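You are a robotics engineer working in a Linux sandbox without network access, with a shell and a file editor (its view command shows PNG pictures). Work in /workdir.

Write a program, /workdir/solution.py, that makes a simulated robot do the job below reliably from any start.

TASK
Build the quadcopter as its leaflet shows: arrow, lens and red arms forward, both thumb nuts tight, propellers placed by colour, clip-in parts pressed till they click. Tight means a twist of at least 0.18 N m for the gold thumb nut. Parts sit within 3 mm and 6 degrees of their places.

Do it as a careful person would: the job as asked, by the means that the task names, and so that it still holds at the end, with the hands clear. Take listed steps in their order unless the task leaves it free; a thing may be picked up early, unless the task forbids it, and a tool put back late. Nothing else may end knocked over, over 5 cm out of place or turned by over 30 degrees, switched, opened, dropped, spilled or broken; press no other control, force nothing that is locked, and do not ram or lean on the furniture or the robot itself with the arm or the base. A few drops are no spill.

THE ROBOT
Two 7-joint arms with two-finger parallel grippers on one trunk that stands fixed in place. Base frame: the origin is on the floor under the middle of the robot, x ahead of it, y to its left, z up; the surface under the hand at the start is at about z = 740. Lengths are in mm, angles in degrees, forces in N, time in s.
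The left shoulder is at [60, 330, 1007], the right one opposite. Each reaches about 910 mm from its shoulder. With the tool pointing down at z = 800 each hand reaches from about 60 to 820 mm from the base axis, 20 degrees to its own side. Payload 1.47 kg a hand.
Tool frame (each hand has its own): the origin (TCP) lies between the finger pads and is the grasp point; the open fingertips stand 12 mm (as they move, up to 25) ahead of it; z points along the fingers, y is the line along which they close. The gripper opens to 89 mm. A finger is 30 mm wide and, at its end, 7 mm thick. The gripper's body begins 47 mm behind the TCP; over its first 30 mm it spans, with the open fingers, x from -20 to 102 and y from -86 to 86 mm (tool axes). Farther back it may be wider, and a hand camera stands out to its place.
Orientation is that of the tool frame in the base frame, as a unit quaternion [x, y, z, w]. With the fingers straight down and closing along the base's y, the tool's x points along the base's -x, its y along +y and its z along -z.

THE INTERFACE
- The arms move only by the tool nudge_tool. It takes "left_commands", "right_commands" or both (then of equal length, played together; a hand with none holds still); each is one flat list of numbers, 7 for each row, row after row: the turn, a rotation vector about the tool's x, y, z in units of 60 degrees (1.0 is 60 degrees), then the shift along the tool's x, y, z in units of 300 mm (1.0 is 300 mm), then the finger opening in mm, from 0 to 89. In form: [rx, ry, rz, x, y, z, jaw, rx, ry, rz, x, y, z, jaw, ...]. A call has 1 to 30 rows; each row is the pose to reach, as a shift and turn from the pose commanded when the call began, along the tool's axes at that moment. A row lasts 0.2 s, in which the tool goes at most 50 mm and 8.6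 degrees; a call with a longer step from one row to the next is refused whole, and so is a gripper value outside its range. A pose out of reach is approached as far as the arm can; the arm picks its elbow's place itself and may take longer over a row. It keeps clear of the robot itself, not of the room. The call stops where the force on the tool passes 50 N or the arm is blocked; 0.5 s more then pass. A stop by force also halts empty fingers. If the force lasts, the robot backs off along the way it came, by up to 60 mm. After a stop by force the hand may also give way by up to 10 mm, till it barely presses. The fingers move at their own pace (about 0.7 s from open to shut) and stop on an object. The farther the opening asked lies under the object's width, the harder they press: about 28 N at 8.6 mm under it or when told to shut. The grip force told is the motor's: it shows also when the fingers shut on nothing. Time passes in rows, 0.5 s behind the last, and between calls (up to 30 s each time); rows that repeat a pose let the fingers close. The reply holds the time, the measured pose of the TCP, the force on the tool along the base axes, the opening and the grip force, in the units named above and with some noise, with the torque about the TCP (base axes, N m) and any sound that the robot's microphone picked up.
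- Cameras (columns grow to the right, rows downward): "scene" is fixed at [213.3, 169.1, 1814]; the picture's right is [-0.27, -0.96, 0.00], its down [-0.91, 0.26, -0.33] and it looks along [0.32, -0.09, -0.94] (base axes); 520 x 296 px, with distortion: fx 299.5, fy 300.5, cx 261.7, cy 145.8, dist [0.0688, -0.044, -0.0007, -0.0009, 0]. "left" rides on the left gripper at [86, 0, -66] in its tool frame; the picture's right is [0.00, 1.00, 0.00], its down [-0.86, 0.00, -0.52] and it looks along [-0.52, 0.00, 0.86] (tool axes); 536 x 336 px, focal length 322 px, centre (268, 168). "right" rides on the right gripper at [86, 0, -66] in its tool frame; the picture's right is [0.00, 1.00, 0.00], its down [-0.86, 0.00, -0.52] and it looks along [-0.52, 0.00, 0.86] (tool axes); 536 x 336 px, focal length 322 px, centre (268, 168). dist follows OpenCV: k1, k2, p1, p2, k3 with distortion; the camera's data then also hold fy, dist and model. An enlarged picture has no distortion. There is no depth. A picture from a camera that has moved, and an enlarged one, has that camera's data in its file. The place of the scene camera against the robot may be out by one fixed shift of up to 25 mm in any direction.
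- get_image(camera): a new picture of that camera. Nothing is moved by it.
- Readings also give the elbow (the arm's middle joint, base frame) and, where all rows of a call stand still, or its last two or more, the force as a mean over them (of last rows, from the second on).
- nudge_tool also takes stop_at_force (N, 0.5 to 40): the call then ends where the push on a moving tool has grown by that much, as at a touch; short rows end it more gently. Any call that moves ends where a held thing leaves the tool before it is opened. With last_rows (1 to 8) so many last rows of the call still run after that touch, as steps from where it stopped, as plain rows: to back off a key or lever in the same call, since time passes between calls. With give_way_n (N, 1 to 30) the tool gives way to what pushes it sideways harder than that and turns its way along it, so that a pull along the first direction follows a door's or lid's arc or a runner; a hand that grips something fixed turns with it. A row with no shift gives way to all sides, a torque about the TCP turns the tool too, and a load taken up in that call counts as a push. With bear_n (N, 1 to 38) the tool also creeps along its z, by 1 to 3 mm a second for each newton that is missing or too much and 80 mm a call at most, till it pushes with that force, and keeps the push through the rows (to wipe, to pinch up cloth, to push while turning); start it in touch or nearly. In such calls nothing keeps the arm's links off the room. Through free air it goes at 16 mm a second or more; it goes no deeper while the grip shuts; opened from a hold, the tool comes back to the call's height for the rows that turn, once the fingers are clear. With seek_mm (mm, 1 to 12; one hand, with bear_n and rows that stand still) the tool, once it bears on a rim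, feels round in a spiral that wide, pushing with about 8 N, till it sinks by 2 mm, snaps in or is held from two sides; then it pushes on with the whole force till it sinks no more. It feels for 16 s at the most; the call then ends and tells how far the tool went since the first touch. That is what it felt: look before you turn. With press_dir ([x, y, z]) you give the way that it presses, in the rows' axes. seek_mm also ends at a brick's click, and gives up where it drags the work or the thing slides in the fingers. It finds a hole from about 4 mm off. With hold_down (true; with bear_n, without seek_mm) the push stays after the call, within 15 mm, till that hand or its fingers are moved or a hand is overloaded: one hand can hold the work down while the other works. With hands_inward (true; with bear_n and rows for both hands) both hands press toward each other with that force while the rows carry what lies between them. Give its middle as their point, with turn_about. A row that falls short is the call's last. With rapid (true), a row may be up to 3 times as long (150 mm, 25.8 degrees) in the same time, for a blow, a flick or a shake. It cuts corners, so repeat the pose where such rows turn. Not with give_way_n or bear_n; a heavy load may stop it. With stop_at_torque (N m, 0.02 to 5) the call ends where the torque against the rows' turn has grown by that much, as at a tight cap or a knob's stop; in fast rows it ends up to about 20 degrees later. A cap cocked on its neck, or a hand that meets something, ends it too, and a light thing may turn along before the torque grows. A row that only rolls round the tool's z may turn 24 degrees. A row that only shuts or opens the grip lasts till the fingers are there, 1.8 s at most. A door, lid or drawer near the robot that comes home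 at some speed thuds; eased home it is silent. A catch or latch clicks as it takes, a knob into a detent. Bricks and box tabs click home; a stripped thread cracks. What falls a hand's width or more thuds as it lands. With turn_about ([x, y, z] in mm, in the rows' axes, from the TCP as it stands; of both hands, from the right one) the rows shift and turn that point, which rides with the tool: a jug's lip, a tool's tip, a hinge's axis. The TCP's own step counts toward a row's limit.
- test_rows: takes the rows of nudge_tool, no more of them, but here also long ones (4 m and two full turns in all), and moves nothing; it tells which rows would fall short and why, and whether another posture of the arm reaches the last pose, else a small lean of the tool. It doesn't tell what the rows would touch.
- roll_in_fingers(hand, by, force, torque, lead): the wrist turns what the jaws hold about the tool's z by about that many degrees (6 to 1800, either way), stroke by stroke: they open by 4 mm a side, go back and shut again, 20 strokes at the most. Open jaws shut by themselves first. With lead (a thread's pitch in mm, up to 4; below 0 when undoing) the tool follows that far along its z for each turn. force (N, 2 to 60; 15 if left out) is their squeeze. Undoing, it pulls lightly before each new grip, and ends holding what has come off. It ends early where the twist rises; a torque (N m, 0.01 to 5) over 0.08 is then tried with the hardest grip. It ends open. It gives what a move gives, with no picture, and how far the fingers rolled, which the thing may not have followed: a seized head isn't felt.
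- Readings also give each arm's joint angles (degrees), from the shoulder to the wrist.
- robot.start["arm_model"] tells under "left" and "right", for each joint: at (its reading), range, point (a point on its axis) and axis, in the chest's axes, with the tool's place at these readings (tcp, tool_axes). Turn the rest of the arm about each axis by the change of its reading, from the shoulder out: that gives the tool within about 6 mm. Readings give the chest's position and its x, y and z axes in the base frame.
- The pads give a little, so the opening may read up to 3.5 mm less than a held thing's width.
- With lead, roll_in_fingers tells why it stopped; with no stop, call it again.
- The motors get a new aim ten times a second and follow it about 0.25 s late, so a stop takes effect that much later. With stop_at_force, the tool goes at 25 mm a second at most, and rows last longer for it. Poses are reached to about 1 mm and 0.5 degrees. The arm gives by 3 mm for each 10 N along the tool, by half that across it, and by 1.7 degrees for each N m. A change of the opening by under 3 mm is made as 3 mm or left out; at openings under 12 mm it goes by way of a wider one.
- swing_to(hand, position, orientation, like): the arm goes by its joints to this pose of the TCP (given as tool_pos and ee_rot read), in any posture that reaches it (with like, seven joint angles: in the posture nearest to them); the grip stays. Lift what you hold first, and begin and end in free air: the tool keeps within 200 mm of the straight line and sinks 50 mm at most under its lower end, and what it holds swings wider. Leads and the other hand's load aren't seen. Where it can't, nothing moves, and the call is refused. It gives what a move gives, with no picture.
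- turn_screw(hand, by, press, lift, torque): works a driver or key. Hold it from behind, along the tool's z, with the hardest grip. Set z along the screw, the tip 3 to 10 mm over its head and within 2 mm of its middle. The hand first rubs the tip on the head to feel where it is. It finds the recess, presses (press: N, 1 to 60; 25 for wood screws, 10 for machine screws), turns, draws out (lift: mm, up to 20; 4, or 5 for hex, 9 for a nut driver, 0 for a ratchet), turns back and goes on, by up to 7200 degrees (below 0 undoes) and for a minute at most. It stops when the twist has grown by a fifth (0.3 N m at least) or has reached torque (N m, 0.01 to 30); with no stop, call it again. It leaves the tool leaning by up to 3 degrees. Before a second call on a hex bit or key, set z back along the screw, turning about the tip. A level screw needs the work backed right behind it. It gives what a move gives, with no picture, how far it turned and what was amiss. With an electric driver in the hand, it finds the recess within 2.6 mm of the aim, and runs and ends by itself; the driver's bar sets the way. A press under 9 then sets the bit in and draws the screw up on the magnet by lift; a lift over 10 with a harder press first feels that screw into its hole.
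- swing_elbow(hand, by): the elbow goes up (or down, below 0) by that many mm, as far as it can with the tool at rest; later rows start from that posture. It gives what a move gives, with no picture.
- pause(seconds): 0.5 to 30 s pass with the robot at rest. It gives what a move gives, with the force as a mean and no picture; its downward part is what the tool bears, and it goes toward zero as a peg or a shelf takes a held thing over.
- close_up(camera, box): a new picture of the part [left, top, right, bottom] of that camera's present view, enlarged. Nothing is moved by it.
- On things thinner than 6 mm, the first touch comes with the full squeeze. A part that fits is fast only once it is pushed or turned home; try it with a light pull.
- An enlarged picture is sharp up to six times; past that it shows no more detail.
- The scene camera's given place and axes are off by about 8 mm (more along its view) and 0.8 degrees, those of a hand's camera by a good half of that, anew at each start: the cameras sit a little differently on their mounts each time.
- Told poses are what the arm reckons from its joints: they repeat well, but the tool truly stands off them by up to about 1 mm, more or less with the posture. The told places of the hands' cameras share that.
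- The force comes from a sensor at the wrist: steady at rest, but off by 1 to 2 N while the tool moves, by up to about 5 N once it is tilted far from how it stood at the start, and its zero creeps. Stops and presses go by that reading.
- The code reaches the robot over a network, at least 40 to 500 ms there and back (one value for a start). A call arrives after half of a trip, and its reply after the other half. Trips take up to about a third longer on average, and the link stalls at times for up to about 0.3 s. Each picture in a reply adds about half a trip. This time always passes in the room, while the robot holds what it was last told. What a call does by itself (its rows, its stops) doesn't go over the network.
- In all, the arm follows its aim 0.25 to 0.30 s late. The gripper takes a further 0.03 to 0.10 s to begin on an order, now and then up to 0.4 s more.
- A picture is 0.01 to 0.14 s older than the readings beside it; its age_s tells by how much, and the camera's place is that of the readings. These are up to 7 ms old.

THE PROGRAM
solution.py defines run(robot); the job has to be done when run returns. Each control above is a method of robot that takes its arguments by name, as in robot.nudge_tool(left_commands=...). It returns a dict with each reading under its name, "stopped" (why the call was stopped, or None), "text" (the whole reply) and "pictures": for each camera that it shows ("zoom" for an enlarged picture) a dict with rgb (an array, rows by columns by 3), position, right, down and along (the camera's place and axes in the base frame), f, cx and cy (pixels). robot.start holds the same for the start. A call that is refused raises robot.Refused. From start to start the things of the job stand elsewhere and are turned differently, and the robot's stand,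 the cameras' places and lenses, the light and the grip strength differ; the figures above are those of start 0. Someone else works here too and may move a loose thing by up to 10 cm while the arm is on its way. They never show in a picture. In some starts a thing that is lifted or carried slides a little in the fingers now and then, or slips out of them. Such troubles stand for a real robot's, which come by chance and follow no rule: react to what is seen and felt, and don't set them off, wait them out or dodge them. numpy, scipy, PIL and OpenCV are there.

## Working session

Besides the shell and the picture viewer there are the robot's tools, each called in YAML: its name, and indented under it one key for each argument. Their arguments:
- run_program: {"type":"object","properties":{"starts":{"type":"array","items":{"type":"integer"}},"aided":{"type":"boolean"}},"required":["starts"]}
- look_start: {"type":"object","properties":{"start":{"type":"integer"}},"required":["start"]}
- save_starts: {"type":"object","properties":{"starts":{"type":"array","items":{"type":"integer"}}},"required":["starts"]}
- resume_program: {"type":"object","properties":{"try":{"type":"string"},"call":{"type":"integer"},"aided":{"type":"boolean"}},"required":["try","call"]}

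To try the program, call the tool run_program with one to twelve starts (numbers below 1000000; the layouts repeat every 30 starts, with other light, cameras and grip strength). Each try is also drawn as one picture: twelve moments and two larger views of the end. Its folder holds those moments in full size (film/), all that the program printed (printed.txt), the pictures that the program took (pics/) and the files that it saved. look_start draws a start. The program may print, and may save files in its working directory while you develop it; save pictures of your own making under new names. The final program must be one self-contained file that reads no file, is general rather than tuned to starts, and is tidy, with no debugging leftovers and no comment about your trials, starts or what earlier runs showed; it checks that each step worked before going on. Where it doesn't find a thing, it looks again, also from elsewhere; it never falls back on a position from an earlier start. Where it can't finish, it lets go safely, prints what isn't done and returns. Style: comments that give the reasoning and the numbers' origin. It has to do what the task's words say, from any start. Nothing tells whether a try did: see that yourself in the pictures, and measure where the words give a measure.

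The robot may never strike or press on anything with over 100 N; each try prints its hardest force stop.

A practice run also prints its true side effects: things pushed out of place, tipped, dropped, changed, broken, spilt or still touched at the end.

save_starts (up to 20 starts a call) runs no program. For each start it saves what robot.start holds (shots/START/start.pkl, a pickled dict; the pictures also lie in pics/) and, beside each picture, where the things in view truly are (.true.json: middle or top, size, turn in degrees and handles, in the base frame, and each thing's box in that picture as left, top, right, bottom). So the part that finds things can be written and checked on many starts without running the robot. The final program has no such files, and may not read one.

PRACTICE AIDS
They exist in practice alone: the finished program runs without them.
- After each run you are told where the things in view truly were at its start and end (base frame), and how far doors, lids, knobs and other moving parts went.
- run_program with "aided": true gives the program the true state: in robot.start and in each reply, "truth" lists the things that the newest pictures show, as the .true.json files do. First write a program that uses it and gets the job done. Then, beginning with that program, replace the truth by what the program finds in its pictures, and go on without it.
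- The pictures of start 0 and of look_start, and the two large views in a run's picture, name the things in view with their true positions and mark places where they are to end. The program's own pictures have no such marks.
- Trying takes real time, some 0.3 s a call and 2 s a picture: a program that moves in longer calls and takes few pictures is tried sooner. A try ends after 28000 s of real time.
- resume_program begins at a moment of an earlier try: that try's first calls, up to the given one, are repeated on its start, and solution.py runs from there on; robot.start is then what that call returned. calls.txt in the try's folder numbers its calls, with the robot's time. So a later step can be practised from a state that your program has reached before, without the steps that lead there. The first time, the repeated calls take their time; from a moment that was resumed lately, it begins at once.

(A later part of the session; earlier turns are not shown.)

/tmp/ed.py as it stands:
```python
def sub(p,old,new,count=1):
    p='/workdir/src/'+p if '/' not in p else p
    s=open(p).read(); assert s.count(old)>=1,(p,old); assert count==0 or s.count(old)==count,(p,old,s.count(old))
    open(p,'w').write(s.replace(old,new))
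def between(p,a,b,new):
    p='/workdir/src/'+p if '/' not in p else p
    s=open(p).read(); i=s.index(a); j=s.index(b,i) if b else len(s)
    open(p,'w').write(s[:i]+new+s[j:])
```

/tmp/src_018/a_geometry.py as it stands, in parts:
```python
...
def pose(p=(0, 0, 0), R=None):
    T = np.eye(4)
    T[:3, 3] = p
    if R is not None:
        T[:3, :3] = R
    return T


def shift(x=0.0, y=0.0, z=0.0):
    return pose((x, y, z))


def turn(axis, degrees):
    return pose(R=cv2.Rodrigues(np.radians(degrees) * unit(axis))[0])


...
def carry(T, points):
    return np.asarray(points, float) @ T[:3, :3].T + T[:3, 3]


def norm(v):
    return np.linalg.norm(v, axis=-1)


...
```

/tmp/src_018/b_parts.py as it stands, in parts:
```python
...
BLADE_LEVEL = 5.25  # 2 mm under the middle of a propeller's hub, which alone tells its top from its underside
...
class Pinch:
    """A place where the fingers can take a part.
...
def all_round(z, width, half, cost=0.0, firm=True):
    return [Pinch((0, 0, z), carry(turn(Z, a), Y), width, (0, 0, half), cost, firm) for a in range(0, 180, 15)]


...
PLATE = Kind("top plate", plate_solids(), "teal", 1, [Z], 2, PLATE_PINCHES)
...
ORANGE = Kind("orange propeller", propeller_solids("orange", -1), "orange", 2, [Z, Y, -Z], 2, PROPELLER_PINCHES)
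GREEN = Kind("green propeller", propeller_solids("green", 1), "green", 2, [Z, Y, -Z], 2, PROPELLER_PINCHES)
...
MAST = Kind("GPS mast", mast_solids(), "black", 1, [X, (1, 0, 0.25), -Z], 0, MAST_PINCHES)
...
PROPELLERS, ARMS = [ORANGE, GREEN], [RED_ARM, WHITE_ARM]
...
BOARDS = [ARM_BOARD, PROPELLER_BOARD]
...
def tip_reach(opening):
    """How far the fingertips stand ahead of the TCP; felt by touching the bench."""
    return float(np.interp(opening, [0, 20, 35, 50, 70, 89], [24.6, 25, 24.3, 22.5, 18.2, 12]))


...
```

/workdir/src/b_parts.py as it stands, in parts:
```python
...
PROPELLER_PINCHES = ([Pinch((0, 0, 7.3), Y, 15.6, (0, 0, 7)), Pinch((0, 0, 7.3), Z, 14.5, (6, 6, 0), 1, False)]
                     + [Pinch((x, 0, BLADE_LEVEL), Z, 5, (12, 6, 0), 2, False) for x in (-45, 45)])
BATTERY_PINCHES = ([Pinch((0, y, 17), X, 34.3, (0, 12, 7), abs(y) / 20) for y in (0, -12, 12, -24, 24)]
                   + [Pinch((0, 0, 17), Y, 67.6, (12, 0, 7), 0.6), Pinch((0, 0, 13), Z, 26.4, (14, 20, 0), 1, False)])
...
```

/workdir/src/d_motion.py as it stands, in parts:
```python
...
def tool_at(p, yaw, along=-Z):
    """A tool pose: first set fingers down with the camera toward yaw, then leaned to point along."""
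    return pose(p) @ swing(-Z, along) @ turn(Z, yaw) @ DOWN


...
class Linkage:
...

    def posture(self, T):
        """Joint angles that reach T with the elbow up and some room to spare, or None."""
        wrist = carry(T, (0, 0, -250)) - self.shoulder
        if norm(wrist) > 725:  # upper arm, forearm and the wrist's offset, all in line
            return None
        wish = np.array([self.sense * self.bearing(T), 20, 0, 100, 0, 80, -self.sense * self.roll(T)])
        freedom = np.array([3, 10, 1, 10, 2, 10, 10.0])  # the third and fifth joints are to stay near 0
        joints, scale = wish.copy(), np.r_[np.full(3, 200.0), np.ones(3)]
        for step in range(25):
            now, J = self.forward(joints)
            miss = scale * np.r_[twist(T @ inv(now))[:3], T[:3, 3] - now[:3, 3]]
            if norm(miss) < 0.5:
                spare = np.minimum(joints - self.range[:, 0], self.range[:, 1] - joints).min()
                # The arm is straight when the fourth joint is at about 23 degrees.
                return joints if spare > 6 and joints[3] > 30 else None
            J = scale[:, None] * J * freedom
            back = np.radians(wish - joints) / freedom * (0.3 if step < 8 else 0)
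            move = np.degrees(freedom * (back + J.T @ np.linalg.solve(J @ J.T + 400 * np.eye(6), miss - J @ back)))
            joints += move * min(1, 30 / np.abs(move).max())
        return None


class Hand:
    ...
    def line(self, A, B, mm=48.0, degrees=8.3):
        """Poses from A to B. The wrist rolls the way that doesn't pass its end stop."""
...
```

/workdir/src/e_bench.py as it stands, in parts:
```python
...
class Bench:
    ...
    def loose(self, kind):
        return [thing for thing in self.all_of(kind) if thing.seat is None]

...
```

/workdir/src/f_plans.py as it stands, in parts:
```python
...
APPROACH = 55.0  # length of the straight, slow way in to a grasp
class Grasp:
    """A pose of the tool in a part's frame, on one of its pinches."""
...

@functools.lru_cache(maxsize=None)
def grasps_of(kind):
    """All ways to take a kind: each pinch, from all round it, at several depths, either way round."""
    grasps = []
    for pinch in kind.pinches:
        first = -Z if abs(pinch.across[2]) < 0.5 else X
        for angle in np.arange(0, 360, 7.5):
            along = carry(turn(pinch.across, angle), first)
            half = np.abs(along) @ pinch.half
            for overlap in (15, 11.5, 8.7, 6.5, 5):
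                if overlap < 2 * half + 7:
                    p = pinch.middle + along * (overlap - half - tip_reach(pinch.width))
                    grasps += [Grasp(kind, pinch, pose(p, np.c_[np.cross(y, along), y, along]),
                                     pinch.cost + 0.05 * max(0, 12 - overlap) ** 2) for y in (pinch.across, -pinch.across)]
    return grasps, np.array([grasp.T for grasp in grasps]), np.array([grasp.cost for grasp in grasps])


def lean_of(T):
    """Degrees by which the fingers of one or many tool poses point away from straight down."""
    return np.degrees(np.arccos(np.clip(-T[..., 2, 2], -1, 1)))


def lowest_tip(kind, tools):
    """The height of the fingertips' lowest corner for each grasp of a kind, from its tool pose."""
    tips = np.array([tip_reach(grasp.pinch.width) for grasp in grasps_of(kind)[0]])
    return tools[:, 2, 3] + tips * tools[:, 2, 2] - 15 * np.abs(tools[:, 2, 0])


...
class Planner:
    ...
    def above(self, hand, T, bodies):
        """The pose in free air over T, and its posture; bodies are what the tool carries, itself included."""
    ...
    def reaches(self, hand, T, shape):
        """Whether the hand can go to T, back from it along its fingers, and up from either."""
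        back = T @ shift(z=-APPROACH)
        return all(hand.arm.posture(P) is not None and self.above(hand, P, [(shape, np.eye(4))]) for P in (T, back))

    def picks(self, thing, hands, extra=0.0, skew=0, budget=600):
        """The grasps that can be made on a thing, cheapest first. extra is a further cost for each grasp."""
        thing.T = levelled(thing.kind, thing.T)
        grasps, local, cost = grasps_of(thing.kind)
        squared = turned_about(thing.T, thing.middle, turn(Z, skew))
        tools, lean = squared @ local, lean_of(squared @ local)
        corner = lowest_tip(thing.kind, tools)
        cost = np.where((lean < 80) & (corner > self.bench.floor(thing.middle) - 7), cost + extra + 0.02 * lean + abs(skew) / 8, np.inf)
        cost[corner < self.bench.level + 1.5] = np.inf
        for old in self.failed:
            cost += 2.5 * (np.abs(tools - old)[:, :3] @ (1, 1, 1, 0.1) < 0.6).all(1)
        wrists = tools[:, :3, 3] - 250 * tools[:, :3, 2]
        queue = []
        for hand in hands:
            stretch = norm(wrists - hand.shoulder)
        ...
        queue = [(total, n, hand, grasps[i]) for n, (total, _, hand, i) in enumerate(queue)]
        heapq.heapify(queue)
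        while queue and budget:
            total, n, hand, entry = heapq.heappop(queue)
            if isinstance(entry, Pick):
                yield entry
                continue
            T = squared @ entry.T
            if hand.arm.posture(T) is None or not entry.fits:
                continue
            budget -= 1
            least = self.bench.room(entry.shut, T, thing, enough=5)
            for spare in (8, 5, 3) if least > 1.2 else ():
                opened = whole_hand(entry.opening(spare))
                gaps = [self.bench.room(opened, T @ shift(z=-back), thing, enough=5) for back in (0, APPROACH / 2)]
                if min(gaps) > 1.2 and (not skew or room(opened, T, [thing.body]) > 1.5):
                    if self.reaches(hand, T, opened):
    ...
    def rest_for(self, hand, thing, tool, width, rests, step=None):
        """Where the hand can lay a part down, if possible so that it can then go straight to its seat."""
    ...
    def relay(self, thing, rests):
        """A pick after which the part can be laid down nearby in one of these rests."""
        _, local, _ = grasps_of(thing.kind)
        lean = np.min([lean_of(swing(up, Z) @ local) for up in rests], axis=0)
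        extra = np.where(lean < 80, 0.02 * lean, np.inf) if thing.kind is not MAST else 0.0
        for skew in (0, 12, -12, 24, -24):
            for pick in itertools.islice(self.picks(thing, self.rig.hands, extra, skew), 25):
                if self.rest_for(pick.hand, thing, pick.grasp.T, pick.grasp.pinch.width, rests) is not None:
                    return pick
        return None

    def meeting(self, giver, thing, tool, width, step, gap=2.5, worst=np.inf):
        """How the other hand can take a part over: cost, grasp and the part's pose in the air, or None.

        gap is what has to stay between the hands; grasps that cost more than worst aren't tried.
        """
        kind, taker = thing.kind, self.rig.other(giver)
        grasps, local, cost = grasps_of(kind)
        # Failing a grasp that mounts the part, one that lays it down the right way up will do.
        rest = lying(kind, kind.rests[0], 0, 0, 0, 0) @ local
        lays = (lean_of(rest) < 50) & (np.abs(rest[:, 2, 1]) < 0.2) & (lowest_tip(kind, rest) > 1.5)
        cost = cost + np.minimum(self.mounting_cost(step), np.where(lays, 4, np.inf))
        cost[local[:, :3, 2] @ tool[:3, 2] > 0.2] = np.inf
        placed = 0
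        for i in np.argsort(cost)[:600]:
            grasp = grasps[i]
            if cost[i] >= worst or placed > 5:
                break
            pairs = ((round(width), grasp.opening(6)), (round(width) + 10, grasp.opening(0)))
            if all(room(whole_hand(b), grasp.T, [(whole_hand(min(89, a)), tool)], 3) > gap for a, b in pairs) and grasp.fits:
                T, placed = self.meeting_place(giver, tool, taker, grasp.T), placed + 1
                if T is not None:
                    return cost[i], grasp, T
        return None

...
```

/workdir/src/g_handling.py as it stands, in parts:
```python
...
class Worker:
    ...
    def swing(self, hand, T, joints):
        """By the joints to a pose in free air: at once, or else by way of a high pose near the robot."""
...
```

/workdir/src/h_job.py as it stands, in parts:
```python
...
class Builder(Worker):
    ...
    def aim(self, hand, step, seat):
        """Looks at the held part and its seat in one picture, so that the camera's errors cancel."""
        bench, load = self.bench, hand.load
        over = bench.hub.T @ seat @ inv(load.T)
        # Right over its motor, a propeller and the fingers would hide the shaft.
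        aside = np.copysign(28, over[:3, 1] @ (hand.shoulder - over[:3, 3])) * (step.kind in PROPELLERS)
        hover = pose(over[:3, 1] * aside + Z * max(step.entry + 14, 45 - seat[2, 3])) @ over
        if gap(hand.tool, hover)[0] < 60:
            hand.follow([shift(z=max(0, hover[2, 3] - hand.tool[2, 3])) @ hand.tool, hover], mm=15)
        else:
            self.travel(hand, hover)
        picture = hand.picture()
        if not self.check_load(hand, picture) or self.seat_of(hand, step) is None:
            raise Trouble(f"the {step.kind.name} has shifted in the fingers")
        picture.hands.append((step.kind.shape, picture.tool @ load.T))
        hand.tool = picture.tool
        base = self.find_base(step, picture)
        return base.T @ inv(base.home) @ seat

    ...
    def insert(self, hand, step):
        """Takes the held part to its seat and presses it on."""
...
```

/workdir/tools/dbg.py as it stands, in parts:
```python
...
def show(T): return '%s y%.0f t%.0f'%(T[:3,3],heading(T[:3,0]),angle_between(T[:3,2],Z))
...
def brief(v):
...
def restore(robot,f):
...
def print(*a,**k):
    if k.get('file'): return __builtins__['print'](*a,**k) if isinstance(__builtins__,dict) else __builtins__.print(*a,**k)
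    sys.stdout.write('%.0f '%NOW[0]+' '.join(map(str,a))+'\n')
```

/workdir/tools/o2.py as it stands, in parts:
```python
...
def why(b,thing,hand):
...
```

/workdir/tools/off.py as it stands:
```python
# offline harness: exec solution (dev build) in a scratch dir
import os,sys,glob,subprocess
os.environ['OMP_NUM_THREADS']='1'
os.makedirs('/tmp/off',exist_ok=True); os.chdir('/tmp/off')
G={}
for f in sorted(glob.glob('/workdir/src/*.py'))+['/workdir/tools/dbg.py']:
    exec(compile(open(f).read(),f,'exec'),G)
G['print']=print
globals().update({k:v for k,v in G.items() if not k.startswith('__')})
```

View /workdir/runs/021_start124/film.png

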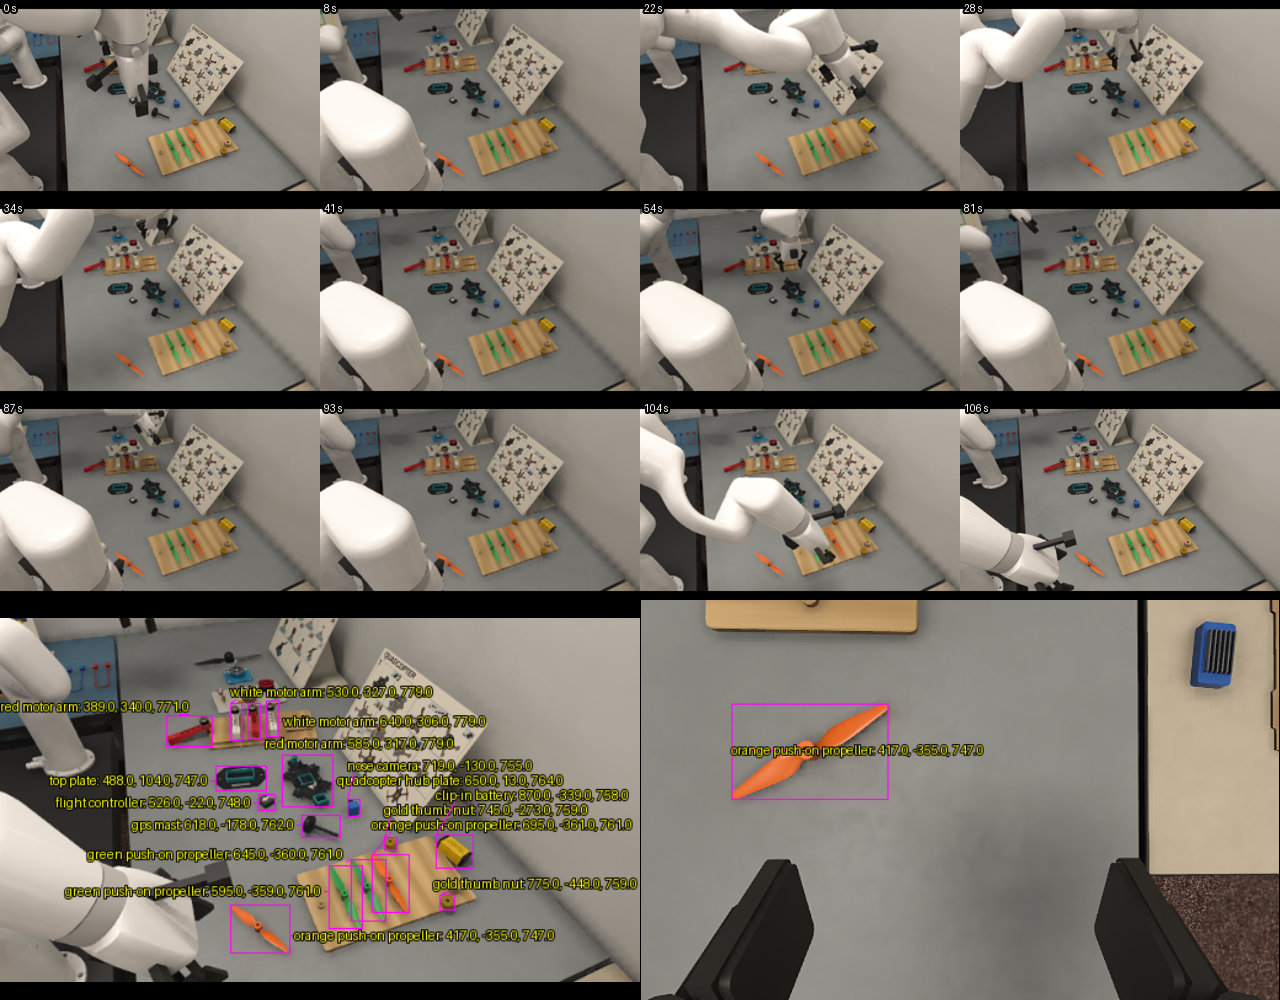

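```bash
cd /workdir && cat tools/truth.py; ls shots | tr '\n' ' '; ls runs/022_start149; time python3 tools/sim.py runs/02[12]_*/s_hub* runs/018_start{90,92,93,97,101,115}/s_hub* runs/017_start69/s_hub* | cut -c1-600
```

```text
import json,glob,pickle
def truth(s):
    out={}
    things=[]
    for c in ('scene','left','right'):
        try: d=json.load(open(f'/workdir/shots/{s}/pics/000_{c}.true.json'))
        except FileNotFoundError: continue
        for t in d['things']:
            k=(t['name'],tuple(t['centre']))
            if k not in out: out[k]=t
    return list(out.values())
if __name__=='__main__':
    import sys
    for s in sys.argv[1:]:
        print('---',s)
        st=pickle.load(open(f'/workdir/shots/{s}/start.pkl','rb'))
        p=st['pictures']['scene']
        print(p['position'],p['along'],p['f'],p['rgb'].shape,st['left_tool_pos'],st['right_tool_pos'],st['chest position'])
        for t in sorted(truth(s),key=lambda t:t['name']):
            print('  %-26s'%t['name'],t['centre'],'yaw',t['yaw'],'tilt',t['tilt'],t['foot_top_z'],t['size'],{k:v for k,v in t.items() if k not in('name','centre','yaw','tilt','foot_top_z','size','box')})
0 1 10 11 12 13 14 15 16 17 18 19 2 20 21 22 23 24 25 26 27 28 29 3 30 31 32 33 34 35 36 37 38 39 4 5 6 7 8 9 calls.txt
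film
film.png
fits.pkl
log.txt
p001.pkl
p002.pkl
p003.pkl
p004.pkl
p005.pkl
p006.pkl
p007.pkl
p008.pkl
p009.pkl
p010.pkl
p011.pkl
p012.pkl
p013.pkl
p014.pkl
p015.pkl
p016.pkl
pics
printed.txt
s_hub_35.pkl
solution.py
ok start121 819s cpu14 : cont put plat put cont arm arm arm arm plat nut nut battery(r w68 l50 c3.5) put batt mast put GPS mast(r w44 l68 c3.4) came prop prop prop prop
ok start124 789s cpu8 : plat put cont arm arm arm arm plat nut nut batt put batt GPS mast(l w44 l61 c3.0) came prop !reach right st230 roll-76 slide<travel<aim<insert !reach right st227 roll-76 insert<mount<mount<persist prop prop prop
ok start126 839s cpu10 : plat put cont arm arm arm arm HANDOVER plat nut nut batt !reach right st209 roll99 slide<travel<put_down<put_down !reach right st200 roll103 put_down<put_down<lay_aside<fetch !reach right st218 roll103 set_jaw<let_go<put_down<put_down put batt mast put GPS mast(l w44 l68 c2.8) came prop prop prop prop
ok start128 796s cpu10 : plat put cont arm arm arm arm plat nut nut HANDOVER batt mast put GPS mast(r w44 l30 c4.0) came prop prop prop prop
ok start130 799s cpu13 : arm put plat put cont arm arm arm arm plat nut nut batt mast put GPS mast(l w44 l60 c3.2) came prop prop prop prop
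ok start133 789s cpu12 : cont put plat put cont arm arm arm arm plat nut nut batt put batt GPS mast(r w44 l40 c4.6) came prop orange propeller(l w16 l19 c4.7) prop prop
FAIL start134 246s cpu9 : plat put cont arm arm arm arm Trouble: the fingers can't get at the top plate. Trouble: the fingers can't get at the top plate.
ok start135 799s cpu9 : arm put plat put cont arm arm arm arm top plate(l w75 l27 c7.0 sk12) put plat nut nut batt GPS mast(l w44 l60 c3.1) came prop prop prop prop
ok start137 759s cpu8 : batt put plat put cont arm arm arm arm plat nut nut batt GPS mast(r w44 l20 c4.8) came prop prop prop prop
ok start139 756s cpu7 : plat put cont arm arm arm arm plat nut nut batt GPS mast(r w44 l58 c2.8) came prop prop prop prop
ok start140 802s cpu9 : plat put cont arm arm arm arm plat put plat nut nut batt put batt GPS mast(r w44 l50 c3.7) came prop prop prop prop
ok start141 811s cpu9 : plat put cont arm arm arm arm put arm plat nut nut battery(r w68 l15 c4.7) mast put GPS mast(l w44 l27 c5.3) came prop prop prop prop
ok start142 793s cpu7 : plat put flight controller(r w32 l20 c5.0) arm arm arm arm plat put plat nut nut batt GPS mast(r w44 l54 c3.1) came prop prop prop prop
ok start143 802s cpu10 : plat put cont arm arm arm arm top plate(l w75 l25 c5.5) put plat nut nut batt mast put GPS mast(l w44 l52 c3.4) came prop prop prop prop
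ok start144 758s cpu8 : plat put cont arm arm arm arm plat nut nut batt mast came prop prop prop prop
ok start146 793s cpu9 : plat put cont arm arm arm arm plat nut nut batt mast put GPS mast(l w44 l67 c3.2) came prop prop HANDOVER prop prop
ok start147 829s cpu7 : plat put cont arm arm arm arm plat nut nut put nut batt put batt GPS mast(r w44 l59 c3.1) nose camera(r w32 l43 c4.1) put came prop prop prop prop
FAIL start148 778s cpu20 : plat put cont arm arm arm arm plat put plat nut nut batt mast put GPS mast(l w44 l45 c3.6) came prop prop put prop put Trouble: the fingers can't get at the orange propeller. Trouble: the fingers can't get at the orange propeller.
ok start149 820s cpu13 : plat put flight controller(r w32 l31 c4.5 sp3) put cont arm arm arm arm plat nut nut batt mast put GPS mast(l w44 l68 c3.3) came prop prop prop green propeller(r w5 l20 c4.5) HANDOVER
ok start90 740s cpu7 : plat put cont arm arm arm arm plat nut nut batt GPS mast(r w44 l30 c4.1) came prop prop prop prop
ok start92 812s cpu9 : plat put cont arm arm arm arm HANDOVER plat nut nut batt GPS mast(r w44 l23 c4.6) came put came prop !reach right st232 roll-81 slide<travel<aim<insert prop prop prop HANDOVER
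ok start93 826s cpu18 : plat put cont arm arm arm arm top plate(l w75 l21 c4.1) nut nut batt mast put GPS mast(r w44 l27 c5.3) came HANDOVER put came prop prop prop prop
ok start97 847s cpu10 : arm put plat put cont put cont arm arm arm arm plat put plat nut nut batt GPS mast(r w44 l23 c4.9) came prop orange propeller(r w5 l7 c4.1 sp5) HANDOVER prop prop
ok start101 814s cpu12 : plat put cont arm arm arm arm plat nut HANDOVER nut HANDOVER batt GPS mast(l w44 l66 c3.1) came prop prop HANDOVER prop prop
FAIL start115 778s cpu14 : plat put cont arm arm arm arm plat nut nut HANDOVER batt GPS mast(r w44 l67 c4.0) came put came prop prop prop Trouble: the fingers can't get at the green propeller. Trouble: the fingers can't get at the green propeller.
ok start69 818s cpu7 : came put plat put cont arm arm arm arm plat nut nut batt mast put GPS mast(l w44 l30 c4.0) came prop prop HANDOVER prop prop
real	2m27.200s
user	4m34.068s
sys	0m0.229s
```

```bash
cd /workdir && cat tools/o2.py; cat > /tmp/a.py <<'E'
import sys; sys.path.insert(0,'/workdir/tools')
from sim import *
import sim
b=restore(None,glob.glob('/workdir/runs/021_start124/s_hub*')[0])
print(b.rig.right.arm.range, b.rig.right.shoulder)
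for st,z in ((160,0),(200,0),(230,0),(260,0),(300,0)):
    for bear in (0,45,90):
        p=b.rig.right.shoulder+carry(turn(Z,bear),(st,0,0)); p[2]=800
        T=tool_at(p,bear); print(st,bear,p,b.rig.right.arm.posture(T))
for n in ('021_start134','022_start148','018_start115'):
    b=restore(None,glob.glob('/workdir/runs/%s/s_hub*'%n)[0])
    for t in b.bench.things: print(n,t.kind.name,t.middle,show(t.T))
E
python3 /tmp/a.py | grep -v ' arm '
```

```text
import sys; sys.path.insert(0,'/workdir/tools')
from off import *
import collections
def why(b,thing,hand):
    pl,bench=b.planner,b.bench
    grasps,local,cost=grasps_of(thing.kind); C=collections.Counter(); tools=thing.T@local; lean=lean_of(tools); corner=lowest_tip(thing.kind,tools)
    for g,T,l,c in zip(grasps,tools,lean,corner):
        if l>=80 or c<bench.level+1.5: continue
        if hand.arm.posture(T) is None: continue
        key=(g.pinch.width,round(l/10)*10)
        if not g.fits: C[key,'fits']+=1; continue
        bad=[getattr(t,'kind',t) for t in bench.things if t is not thing and min(room(whole_hand(g.opening(3)),T@shift(z=-bk),[t.body]) for bk in (0,27))<1.2]
        if bad: C[key,bad[0].name]+=1; continue
        if room(g.shut,T,bench.leaflets)<1.2: C[key,'leaflet']+=1; continue
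        if min(lowest(g.shut,T),lowest(whole_hand(g.opening(3)),T))-bench.level<1.2: C[key,'bench']+=1; continue
        if not pl.reaches(hand,T,whole_hand(g.opening(3))): C[key,'reaches']+=1; continue
        C[key,'OK']+=1
    for k in sorted(C): print(k,C[k],end='; ')
    print()
if __name__=='__main__':
  for f,kind in (('020_start106/s08_317',BATTERY),('020_start138/s10_466',CAMERA)):
    b=restore(None,'/workdir/runs/%s.pkl'%f); t=b.bench.loose(kind)[0]; print(brief(t),[(x.kind.name,x.middle) for x in b.bench.things if x.kind in BOARDS],[(s.low,s.high) for s,_ in b.bench.leaflets])
    why(b,t,b.rig.right)
[[-175.  175.]
 [-116.  118.]
 [-175.  175.]
 [  -3.  181.]
 [-175.  175.]
 [ -95.  178.]
 [-175.  175.]] [  60.2 -330.  1007. ]
160 0 [ 220.2 -330.   800. ] None
160 45 [ 173.3 -216.9  800. ] None
160 90 [  60.2 -170.   800. ] None
200 0 [ 260.2 -330.   800. ] None
200 45 [ 201.6 -188.6  800. ] None
200 90 [  60.2 -130.   800. ] None
230 0 [ 290.2 -330.   800. ] None
230 45 [ 222.8 -167.4  800. ] None
230 90 [  60.2 -100.   800. ] None
260 0 [ 320.2 -330.   800. ] [ -0.  -22.   -0.  170.5  -0.   31.5  -0. ]
260 45 [ 244.  -146.2  800. ] [ 45.  -22.   -0.  170.5  -0.   31.5  -0. ]
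260 90 [ 60.2 -70.  800. ] [ 90.  -22.   -0.  170.5  -0.   31.5  -0. ]
300 0 [ 360.2 -330.   800. ] [ -0.  -13.1  -0.  162.9  -0.   30.2  -0. ]
300 45 [ 272.3 -117.9  800. ] [ 45.  -13.1  -0.  162.9  -0.   30.2  -0. ]
300 90 [ 60.2 -30.  800. ] [ 90.  -13.1  -0.  162.9  -0.   30.2  -0. ]
021_start134 hub plate [674.1 153.5 763. ] [675.2 151.2 738.8] y27 t0
021_start134 propeller board [ 656.7 -197.1  753.4] [ 656.7 -197.1  739.4] y1 t0
021_start134 top plate [875.5 414.  754.2] [873.7 414.  747.4] y36 t15
021_start134 orange propeller [ 516.5 -201.1  762.7] [ 516.1 -200.7  755.5] y92 t4
021_start134 orange propeller [ 668.3 -201.3  757.1] [ 668.  -201.1  749.8] y91 t2
021_start134 green propeller [ 617.3 -199.5  759.5] [ 617.  -199.8  752.2] y90 t3
021_start134 battery [526.4 -26.7 751.3] [525.4 -27.  738.3] y90 t5
021_start134 thumb nut [ 741.5 -144.5  760.9] [ 740.7 -144.8  750. ] y-5 t4
021_start134 thumb nut [ 807.9 -275.8  760.3] [ 810.5 -274.7  749.7] y-2 t15
021_start134 nose camera [654.7 -44.7 752.8] [659.  -46.8 737.7] y63 t1
021_start134 GPS mast [ 700.3 -405.8  755.9] [ 701.4 -363.7  756.6] y-59 t91
021_start134 flight controller [ 770.  -375.5  750.6] [ 770.1 -375.6  742.6] y-177 t1
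021_start134 green propeller [ 566.9 -200.9  759.3] [ 566.8 -201.   752. ] y91 t1
022_start148 hub plate [484.3 -53.4 763.7] [486.6 -52.6 739.5] y109 t0
022_start148 propeller board [ 645.6 -375.1  754. ] [ 645.6 -375.1  740. ] y-0 t0
022_start148 top plate [886.5 287.  757.3] [885.4 286.9 750.4] y120 t9
022_start148 orange propeller [ 546.  -359.   756.9] [ 546.  -358.9  749.6] y68 t1
022_start148 orange propeller [ 655.6 -375.7  763.7] [ 655.7 -375.7  756.5] y90 t1
022_start148 green propeller [ 573.  -223.4  749.5] [ 572.9 -223.3  742.3] y171 t1
022_start148 green propeller [ 605.5 -375.1  763. ] [ 605.5 -375.1  755.8] y90 t0
022_start148 battery [680.8 -80.4 753.3] [679.9 -79.2 740.4] y131 t7
022_start148 thumb nut [ 710.4 -436.9  757.9] [ 710.2 -437.9  747. ] y-0 t5
022_start148 thumb nut [ 712.3 -216.9  752.8] [ 714.  -215.2  742.1] y-6 t12
022_start148 nose camera [ 833.8 -415.3  753.9] [ 828.3 -415.8  738.9] y-86 t2
022_start148 GPS mast [ 782.9 -551.7  758.8] [ 780.1 -509.6  758.9] y-1 t90
022_start148 flight controller [ 608.2 -561.5  749.8] [ 608.2 -561.2  741.8] y-169 t3
018_start115 hub plate [488.6 -98.  763.4] [486.1 -98.  739.1] y-91 t0
018_start115 propeller board [ 646.8 -376.7  753.2] [ 646.8 -376.7  739.2] y-0 t0
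018_start115 top plate [862.7 298.5 755.4] [861.9 297.4 748.5] y63 t11
018_start115 orange propeller [ 656.4 -377.   760.2] [ 656.2 -376.9  753. ] y90 t2
018_start115 orange propeller [ 449.4 -439.3  750.6] [ 450.  -438.5  743.4] y-178 t8
018_start115 green propeller [ 556.6 -376.7  761.5] [ 556.3 -376.6  754.3] y90 t2
018_start115 battery [674.3 -31.2 752.3] [674.9 -31.  739.4] y153 t3
018_start115 thumb nut [ 701.  -413.5  758.8] [ 701.6 -412.6  769.7] y179 t174
018_start115 nose camera [ 877.  -338.1  753.5] [ 874.1 -333.8  738.5] y-150 t2
018_start115 GPS mast [ 879.5 -516.6  756.9] [ 914.4 -493.   756.3] y-45 t89
018_start115 flight controller [ 705.7 -130.1  747.8] [ 706.  -130.3  739.8] y34 t3
018_start115 green propeller [ 622.7 -387.   755.5] [ 622.7 -387.   748.2] y92 t1
018_start115 thumb nut [ 656.6 -540.5  751.6] [ 656.6 -540.8  740.6] y2 t2
```

```bash
cd /workdir && python3 tools/truth.py 14 28 25 | grep -E 'plate|propeller' | cut -c1-150; cat > /tmp/a.py <<'E'
import sys; sys.path.insert(0,'/workdir/tools')
from o2 import *
for n,k,i in (('021_start134',PLATE,0),('022_start148',ORANGE,0),('018_start115',GREEN,1)):
    b=restore(None,glob.glob('/workdir/runs/%s/s_hub*'%n)[0]); t=b.bench.loose(k)[i]
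    b.bench.things=[x for x in b.bench.things if x is t or x.kind in BOARDS]
    print(brief(t),[brief(x) for x in b.bench.things if x.kind in BOARDS],[(s.low,s.high) for s,_ in b.bench.leaflets])
    for h in b.rig.hands: why(b,t,h)
E
python3 /tmp/a.py
```

```text
  green push-on propeller    [618.0, -199.0, 761.0] yaw 1.0 tilt 0 [754.0, 769.0] [18.0, 152.0, 15.0] {}
  green push-on propeller    [568.0, -200.0, 761.0] yaw 1.0 tilt 0 [754.0, 769.0] [18.0, 152.0, 15.0] {}
  orange push-on propeller   [518.0, -201.0, 761.0] yaw 1.0 tilt 0 [754.0, 769.0] [18.0, 152.0, 15.0] {}
  orange push-on propeller   [668.0, -198.0, 761.0] yaw 1.0 tilt 0 [754.0, 769.0] [18.0, 152.0, 15.0] {}
  quadcopter hub plate       [674.0, 154.0, 764.0] yaw 26.0 tilt 0 [740.0, 787.0] [119.0, 205.0, 47.0] {}
  top plate                  [873.0, 413.0, 762.0] yaw 35.0 tilt 13 [737.0, 786.0] [92.0, 136.0, 14.0] {}
  green push-on propeller    [607.0, -375.0, 761.0] yaw 0.0 tilt 0 [754.0, 769.0] [18.0, 152.0, 15.0] {}
  green push-on propeller    [574.0, -223.0, 747.0] yaw -99.0 tilt 0 [740.0, 755.0] [18.0, 152.0, 15.0] {}
  orange push-on propeller   [548.0, -358.0, 755.0] yaw 158.0 tilt 0 [748.0, 763.0] [18.0, 152.0, 15.0] {}
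  orange push-on propeller   [657.0, -375.0, 761.0] yaw 0.0 tilt 0 [754.0, 769.0] [18.0, 152.0, 15.0] {}
  quadcopter hub plate       [484.0, -53.0, 764.0] yaw 108.0 tilt 0 [740.0, 787.0] [119.0, 205.0, 47.0] {}
  top plate                  [887.0, 286.0, 757.0] yaw 119.0 tilt 9 [738.0, 777.0] [92.0, 136.0, 14.0] {}
  green push-on propeller    [623.0, -385.0, 755.0] yaw -177.0 tilt 0 [748.0, 763.0] [18.0, 152.0, 15.0] {}
  green push-on propeller    [557.0, -375.0, 761.0] yaw 0.0 tilt 0 [754.0, 769.0] [18.0, 152.0, 15.0] {}
  orange push-on propeller   [450.0, -438.0, 749.0] yaw -87.0 tilt 8 [734.0, 763.0] [18.0, 152.0, 15.0] {}
  orange push-on propeller   [657.0, -375.0, 761.0] yaw 0.0 tilt 0 [754.0, 769.0] [18.0, 152.0, 15.0] {}
  quadcopter hub plate       [489.0, -97.0, 764.0] yaw -91.0 tilt 0 [740.0, 787.0] [119.0, 205.0, 47.0] {}
  top plate                  [863.0, 300.0, 756.0] yaw 63.0 tilt 10 [740.0, 772.0] [92.0, 136.0, 14.0] {}
top plate@[873.7 414.  747.4] y36 t15 ['arm board@[707.7 402.4 739.4] y-4 t0', 'propeller board@[ 656.7 -197.1  739.4] y1 t0'] [(array([848.7, 592.2, 739.4]), array([1098.7,  741.2, 1019.4])), (array([851.4,  12.2, 739.4]), array([1101.4,  288. , 1019.4])), (array([ 849.9, -129.9,  739.4]), array([1099.9,  294.1, 1019.4])), (array([ 850.5, -121. ,  739.4]), array([1100.5,  -20.1, 1019.4])), (array([ 761. , -730.1,  739.4]), array([1011. , -547.1, 1019.4]))]
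((3, 80), 'arm board') 80; ((3, 80), 'fits') 24; ((75, 30), 'fits') 14; ((75, 40), 'fits') 28; ((75, 50), 'fits') 28; ((75, 60), 'fits') 46; ((75, 70), 'fits') 18; ((75, 80), 'fits') 16; 

orange propeller@[ 546.  -358.9  749.6] y68 t1 ['arm board@[692.9 266.1 740. ] y5 t0', 'propeller board@[ 645.6 -375.1  740. ] y-0 t0'] [(array([798.5, 442. , 740. ]), array([1048.5,  743.1, 1020. ])), (array([ 801.3, -282.7,  740. ]), array([1051.3,  141.6, 1020. ])), (array([ 798.4, -276.8,  740. ]), array([1048.4,  -25. , 1020. ])), (array([ 760.7, -735.2,  740. ]), array([1010.7, -699.2, 1020. ]))]

((15.6, 0), 'propeller board') 10; ((15.6, 10), 'propeller board') 30; ((15.6, 20), 'propeller board') 30; ((15.6, 30), 'propeller board') 20; ((15.6, 40), 'propeller board') 24; ((15.6, 50), 'fits') 12; ((15.6, 50), 'propeller board') 8; ((15.6, 60), 'fits') 8; ((15.6, 70), 'fits') 10; ((15.6, 80), 'fits') 2; 
green propeller@[ 622.7 -387.   748.2] y92 t1 ['arm board@[673.1 243.3 739.2] y-5 t0', 'propeller board@[ 646.8 -376.7  739.2] y-0 t0'] [(array([800.1, 440.2, 739.2]), array([1050.1,  753. , 1019.2])), (array([799.7,  23.3, 739.2]), array([1049.7,  130.9, 1019.2])), (array([ 800.5, -285.2,  739.2]), array([1050.5,  140.5, 1019.2])), (array([ 800.3, -278. ,  739.2]), array([1050.3,  -16.3, 1019.2])), (array([ 761.1, -740.2,  739.2]), array([1011.1, -699.7, 1019.2]))]

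((15.6, 0), 'propeller board') 10; ((15.6, 10), 'propeller board') 30; ((15.6, 20), 'propeller board') 30; ((15.6, 30), 'propeller board') 16; ((15.6, 40), 'propeller board') 22; ((15.6, 50), 'fits') 12; ((15.6, 50), 'propeller board') 6; ((15.6, 60), 'fits') 8; ((15.6, 70), 'fits') 4; 
```

```bash
cd /workdir && python3 - <<'E'
import sys; sys.path.insert(0,'tools')
from ed import *
f='f_plans.py'
between(f,'@functools.lru_cache(maxsize=None)\ndef grasps_of','def lean_of','''@functools.lru_cache(maxsize=None)
def grasps_of(kind, aside=0):
    """All ways to take a kind: each pinch, from all round it, at several depths, either way round.

    The pinch lies aside mm from the pads' middle line.
    """
    grasps = []
    for pinch in kind.pinches:
        first = -Z if abs(pinch.across[2]) < 0.5 else X
        for angle in np.arange(0, 360, 7.5):
            along = carry(turn(pinch.across, angle), first)
            half = np.abs(along) @ pinch.half
            for overlap, y, x in itertools.product((15, 11.5, 8.7, 6.5, 5), (pinch.across, -pinch.across), {aside, -aside}):
                if overlap < 2 * half + 7:
                    T = pose(pinch.middle, np.c_[np.cross(y, along), y, along]) @ shift(x, 0, overlap - half - tip_reach(pinch.width))
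                    grasps.append(Grasp(kind, pinch, T, pinch.cost + 0.05 * max(0, 12 - overlap) ** 2 + aside / 5))
    return grasps, np.array([grasp.T for grasp in grasps]), np.array([grasp.cost for grasp in grasps])


''')
sub(f,'''def lowest_tip(kind, tools):
    """The height of the fingertips' lowest corner for each grasp of a kind, from its tool pose."""
    tips = np.array([tip_reach(grasp.pinch.width) for grasp in grasps_of(kind)[0]])''','''def lowest_tip(grasps, tools):
    """The height of the fingertips' lowest corner for each grasp, from its tool pose."""
    tips = np.array([tip_reach(grasp.pinch.width) for grasp in grasps])''')
sub(f,'def picks(self, thing, hands, extra=0.0, skew=0, budget=600):','def picks(self, thing, hands, extra=0.0, skew=0, aside=0, budget=600):')
sub(f,'''        grasps, local, cost = grasps_of(thing.kind)
        squared''','''        grasps, local, cost = grasps_of(thing.kind, aside)
        squared''')
sub(f,'corner = lowest_tip(thing.kind, tools)','corner = lowest_tip(grasps, tools)')
sub(f,'(lowest_tip(kind, rest) > 1.5)','(lowest_tip(grasps, rest) > 1.5)')
sub(f,'if hand.arm.posture(T) is None or not entry.fits:','if not entry.fits or hand.arm.posture(T) is None:')
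between(f,'        _, local, _ = grasps_of(thing.kind)\n        lean = np.min(','                if self.rest_for(pick.hand','''        # In a tight place the fingers may have to come askew, or take the part with the pads' edge.
        for skew, aside in ((0, 0), (0, 5), (12, 0), (-12, 0), (0, 10), (24, 0), (-24, 0)):
            _, local, _ = grasps_of(thing.kind, aside)
            lean = np.min([lean_of(swing(up, Z) @ local) for up in rests], axis=0)
            extra = np.where(lean < 80, 0.02 * lean, np.inf) if thing.kind is not MAST else 0.0
            for pick in itertools.islice(self.picks(thing, self.rig.hands, extra, skew, aside), 25):
''')
sub(f,'''        back = T @ shift(z=-APPROACH)
        return all(hand.arm.posture(P) is not None and self.above(hand, P, [(shape, np.eye(4))]) for P in (T, back))''','''        back = T @ shift(z=-APPROACH)
        # On its way up the wrist passes the shoulder's height, and the elbow folds no closer than that.
        return all(hand.arm.span(P) > 255 and hand.arm.posture(P) is not None and self.above(hand, P, [(shape, np.eye(4))])
                   for P in (T, back))''')
sub('d_motion.py','''    def posture(self, T):''','''    def span(self, T):
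        """How far out from the shoulder the wrist stands."""
        return norm((carry(T, (0, 0, -250)) - self.shoulder)[:2])

    def posture(self, T):''')
sub('h_job.py','''        aside = np.copysign(28, over[:3, 1] @ (hand.shoulder - over[:3, 3])) * (step.kind in PROPELLERS)
''','''        aside = min((28, -28), key=lambda mm: abs(hand.arm.span(over @ shift(y=mm)) - 480)) * (step.kind in PROPELLERS)
''')
sub('b_parts.py','''                     + [Pinch((x, 0, BLADE_LEVEL), Z, 5, (12, 6, 0), 2, False) for x in (-45, 45)])''','''                     + [Pinch((x, 0, BLADE_LEVEL), Z, 5, (12, 6, 0), 2, False) for x in (-45, 45)]
                     + all_round(14, 15.6, 0.5, 2, False)[2::2])''')
E
sed -i 's/corner=lowest_tip(thing.kind,tools)/corner=lowest_tip(grasps,tools)/' tools/o2.py
time python3 tools/sim.py runs/021_start1{24,26,34}/s_hub* runs/022_start148/s_hub* runs/018_start{92,115}/s_hub* runs/020_start138/s_hub* | cut -c1-600
```

```text
ok start124 797s cpu13 : plat put cont arm arm arm arm plat nut nut batt put batt GPS mast(l w44 l61 c3.0) came prop prop prop prop
ok start126 836s cpu16 : plat put cont arm arm arm arm HANDOVER plat nut nut batt put batt mast put GPS mast(l w44 l45 c3.3) came prop prop prop prop
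ok start134 799s cpu9 : plat put cont arm arm arm arm top plate(l w75 l34 c7.2 sp5) put plat nut nut batt mast put GPS mast(r w44 l27 c5.3) came prop prop prop prop
ok start148 843s cpu9 : plat put cont arm arm arm arm plat put plat nut nut batt mast put GPS mast(l w44 l52 c3.2) came prop orange propeller(r w16 l1 c5.4) put prop prop prop
ok start92 815s cpu10 : plat put cont arm arm arm arm HANDOVER plat nut nut batt GPS mast(r w44 l23 c4.6) came put came prop prop prop prop HANDOVER
ok start115 829s cpu10 : plat put cont arm arm arm arm plat nut nut HANDOVER batt GPS mast(r w44 l67 c4.0) came put came prop prop prop green propeller(r w16 l1 c5.4) put prop
ok start138 871s cpu12 : plat put cont arm arm arm arm top plate(l w75 l25 c5.7) put plat nut nut batt GPS mast(r w8 l46 c4.2) put GPS mast(r w44 l68 c3.3) nose camera(r w26 l58 c6.2 sk24) !reach right st335 roll-129 put_down<put_down<lay_aside<fetch !reach right st335 roll-129 set_jaw<let_go<put_down<put_down put came prop prop prop prop HANDOVER
real	0m45.104s
user	1m19.948s
sys	0m0.183s
```

```bash
cd /workdir && ls runs/02[012]_*/s_hub* runs/018_start{90,92,93,97,101,115}/s_hub* runs/017_start69/s_hub* > /tmp/snaps.txt; (python3 tools/sim.py -j 5 $(cat /tmp/snaps.txt) $(cat /tmp/snaps.txt) > /tmp/j5.txt 2>&1 &) ; cat tools/lg.sh; for n in 102 106 125 138; do echo == $n; grep -E 'insert\(|PUSH' runs/020_start$n/log.txt | sed -E 's/ +/ /g; s/^[0-9]+ //' | awk '/insert/{printf "\n%s:",$0} /PUSH/{n=split($0,a," "); s=""; for(i=2;i<=n;i++){ if(a[i] ~ /:[1-9]/ || a[i] ~ /CLICK/ || a[i] !~ /:/) s=s" "a[i]}; printf " |%s",s}' | sed -E 's/insert\((left|right), //; s/\) #[0-9]+//' | grep -vE ' arm|nut' | cut -c1-420; echo; done
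```

```text
#!/bin/bash
# lg.sh RUN_START from to [width]: log lines between two robot times
d=$(ls -d /workdir/runs/${1/_/_start}); awk -v a=$2 -v b=$3 '$1+0>=a && $1+0<=b' $d/log.txt | sed 's/  */ /g; s/\[ /[/g; s/ \]/]/g' | cut -c1-${4:-200}
== 102

 166 flight controller: | PUSH 1.5:1 1.4:2 1.2:7 1.1:9 1.0:12 1.0:15 0.9:15 -0.1:18 CLICK [-5. 3.9 18.4]
 405 top plate: | PUSH -0.0:1 -0.1:3 -0.2:7 -0.2:10 [-2.5 2.3 9.5]
 896 battery: | PUSH 6.9:1 7.1:4 6.9:6 6.7:8 6.6:10 6.5:13 5.3:13 4.0:13 2.1:12 1.7:14 1.7:17 1.7:20 1.7:22 1.6:25 1.6:27 1.7:30 0.7:30 0.1:30 -0.6:32 -0.8:34 -0.9:36 [-4.1 -1.4 36.3]
 990 battery: | 9.6:2 8.4:4 7.8:5 6.2:5 5.8:7 5.6:8 5.1:11 4.6:12 3.0:9 0.8:10 CLICK [-0.9 1. 9.6]
GPS mast: | 21.0:1 21.0:3 21.0:8 20.8:11 [-1.3 1.6 11.1] | 20.5:1 20.5:3 20.5:8 20.4:13 [-0.9 1.4 13.1] | 0.6:1 0.5:3 0.3:8 0.2:10 -0.0:15 -0.9:16 CLICK [-0.8 0.8 15.5]
nose camera: | 9.4:3 9.3:7 9.2:9 9.1:12 [-3. -2.6 12.3] | 1.4:4 1.3:6 1.2:8 1.1:12 0.0:13 CLICK [-4.8 -1.7 13.4]
front right propeller: | 0.9:1 0.7:5 0.4:7 0.3:9 0.2:12 -0.0:16 -0.9:16 CLICK [-3.5 -1.8 16.1]
rear left propeller: | 10.7:2 10.0:6 10.0:8 9.8:9 9.0:10 8.9:13 [-1.5 0.4 12.9] | 9.5:4 9.2:5 9.4:7 9.3:11 [-2.8 1.4 11.1] | 9.8:3 1.3:1 1.1:2 0.6:6 0.5:8 0.4:10 0.3:13 0.2:15 0.2:19 -0.1:20 -0.1:22 -0.1:26 -0.2:27 -0.2:30 -0.0:32 -0.1:34 -0.1:36 [-3.8 1.5 35.6] | 1.7:1 1.5:5 1.2:6 1.1:7 1.0:9 1.0:12 0.9:14 -0.3:16 CLICK [-3. 2. 15.6]
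front left propeller: | 1.0:1 0.8:3 0.6:5 0.4:7 0.3:10 0.3:12 0.2:13 -0.0:16 -0.7:16 CLICK [-2.7 -1.3 15.7]
rear right propeller: | 0.6:1 0.6:3 0.1:5 0.0:7 0.0:9 -0.1:12 -0.1:14 -1.3:15 CLICK [-1.3 -2.7 15.2]

== 106

 136 flight controller: | PUSH 2.2:4 1.8:6 1.8:8 1.6:12 1.5:14 0.8:14 CLICK [-3.7 -2.6 13.9]
 335 top plate: | PUSH 0.2:1 0.1:2 -0.1:7 -0.1:9 [-2.4 2.8 9.2]

== 125

 159 flight controller:
 202 flight controller: | PUSH 2.0:1 1.9:2 1.4:6 1.3:8 1.3:9 1.2:12 1.1:14 0.9:17 0.7:19 0.4:20 CLICK [-2.3 -4.3 20.3]
 439 top plate: | PUSH 0.1:2 -0.1:3 -0.3:5 -0.4:10 [-2.2 1.5 10. ]
 914 battery: | PUSH 9.5:1 9.6:3 8.7:4 8.0:6 6.3:7 5.8:9 5.5:10 5.1:11 4.7:13 1.0:9 CLICK [-0.8 0. 9. ]
 989 GPS mast: | 20.8:3 20.8:7 20.8:10 20.8:14 [-0.9 -1.5 13.8] | 21.1:3 21.0:7 21.0:10 20.8:14 [-1.9 -3. 14.2] | 0.5:2 0.2:6 0.1:8 0.0:10 -0.1:14 -0.2:16 -1.0:19 CLICK [-0.5 -1.6 18.9]
nose camera: | 9.3:3 9.3:8 9.2:10 9.2:14 [-4.4 2.2 14.4] | 2.1:1 1.9:4 1.8:6 1.7:9 1.4:13 0.7:15 CLICK [-4.5 -0.6 15. ]
front right propeller:
front right propeller:
front right propeller:
front right propeller:
front right propeller:

== 138

 125 flight controller: | PUSH 1.4:1 1.2:5 1.1:7 1.1:9 1.0:12 0.9:14 -0.0:16 CLICK [-4.5 -3.1 16.3]
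 424 top plate: | PUSH -1.1:2 -1.3:6 -1.3:8 -1.3:10 [-2.2 1.9 9.9]
 903 battery: | PUSH 10.6:3 9.1:4 8.0:6 6.7:5 6.3:6 6.0:8 5.0:11 4.8:12 4.7:15 0.9:10 CLICK [-1.3 -0.6 9.6]
 987 GPS mast: | 18.1:1 17.8:1 -0.2:3 -0.3:8 -0.4:10 -0.4:14 -0.5:16 -0.5:17 -1.6:20 CLICK [-3.9 -2.6 19.6]
```

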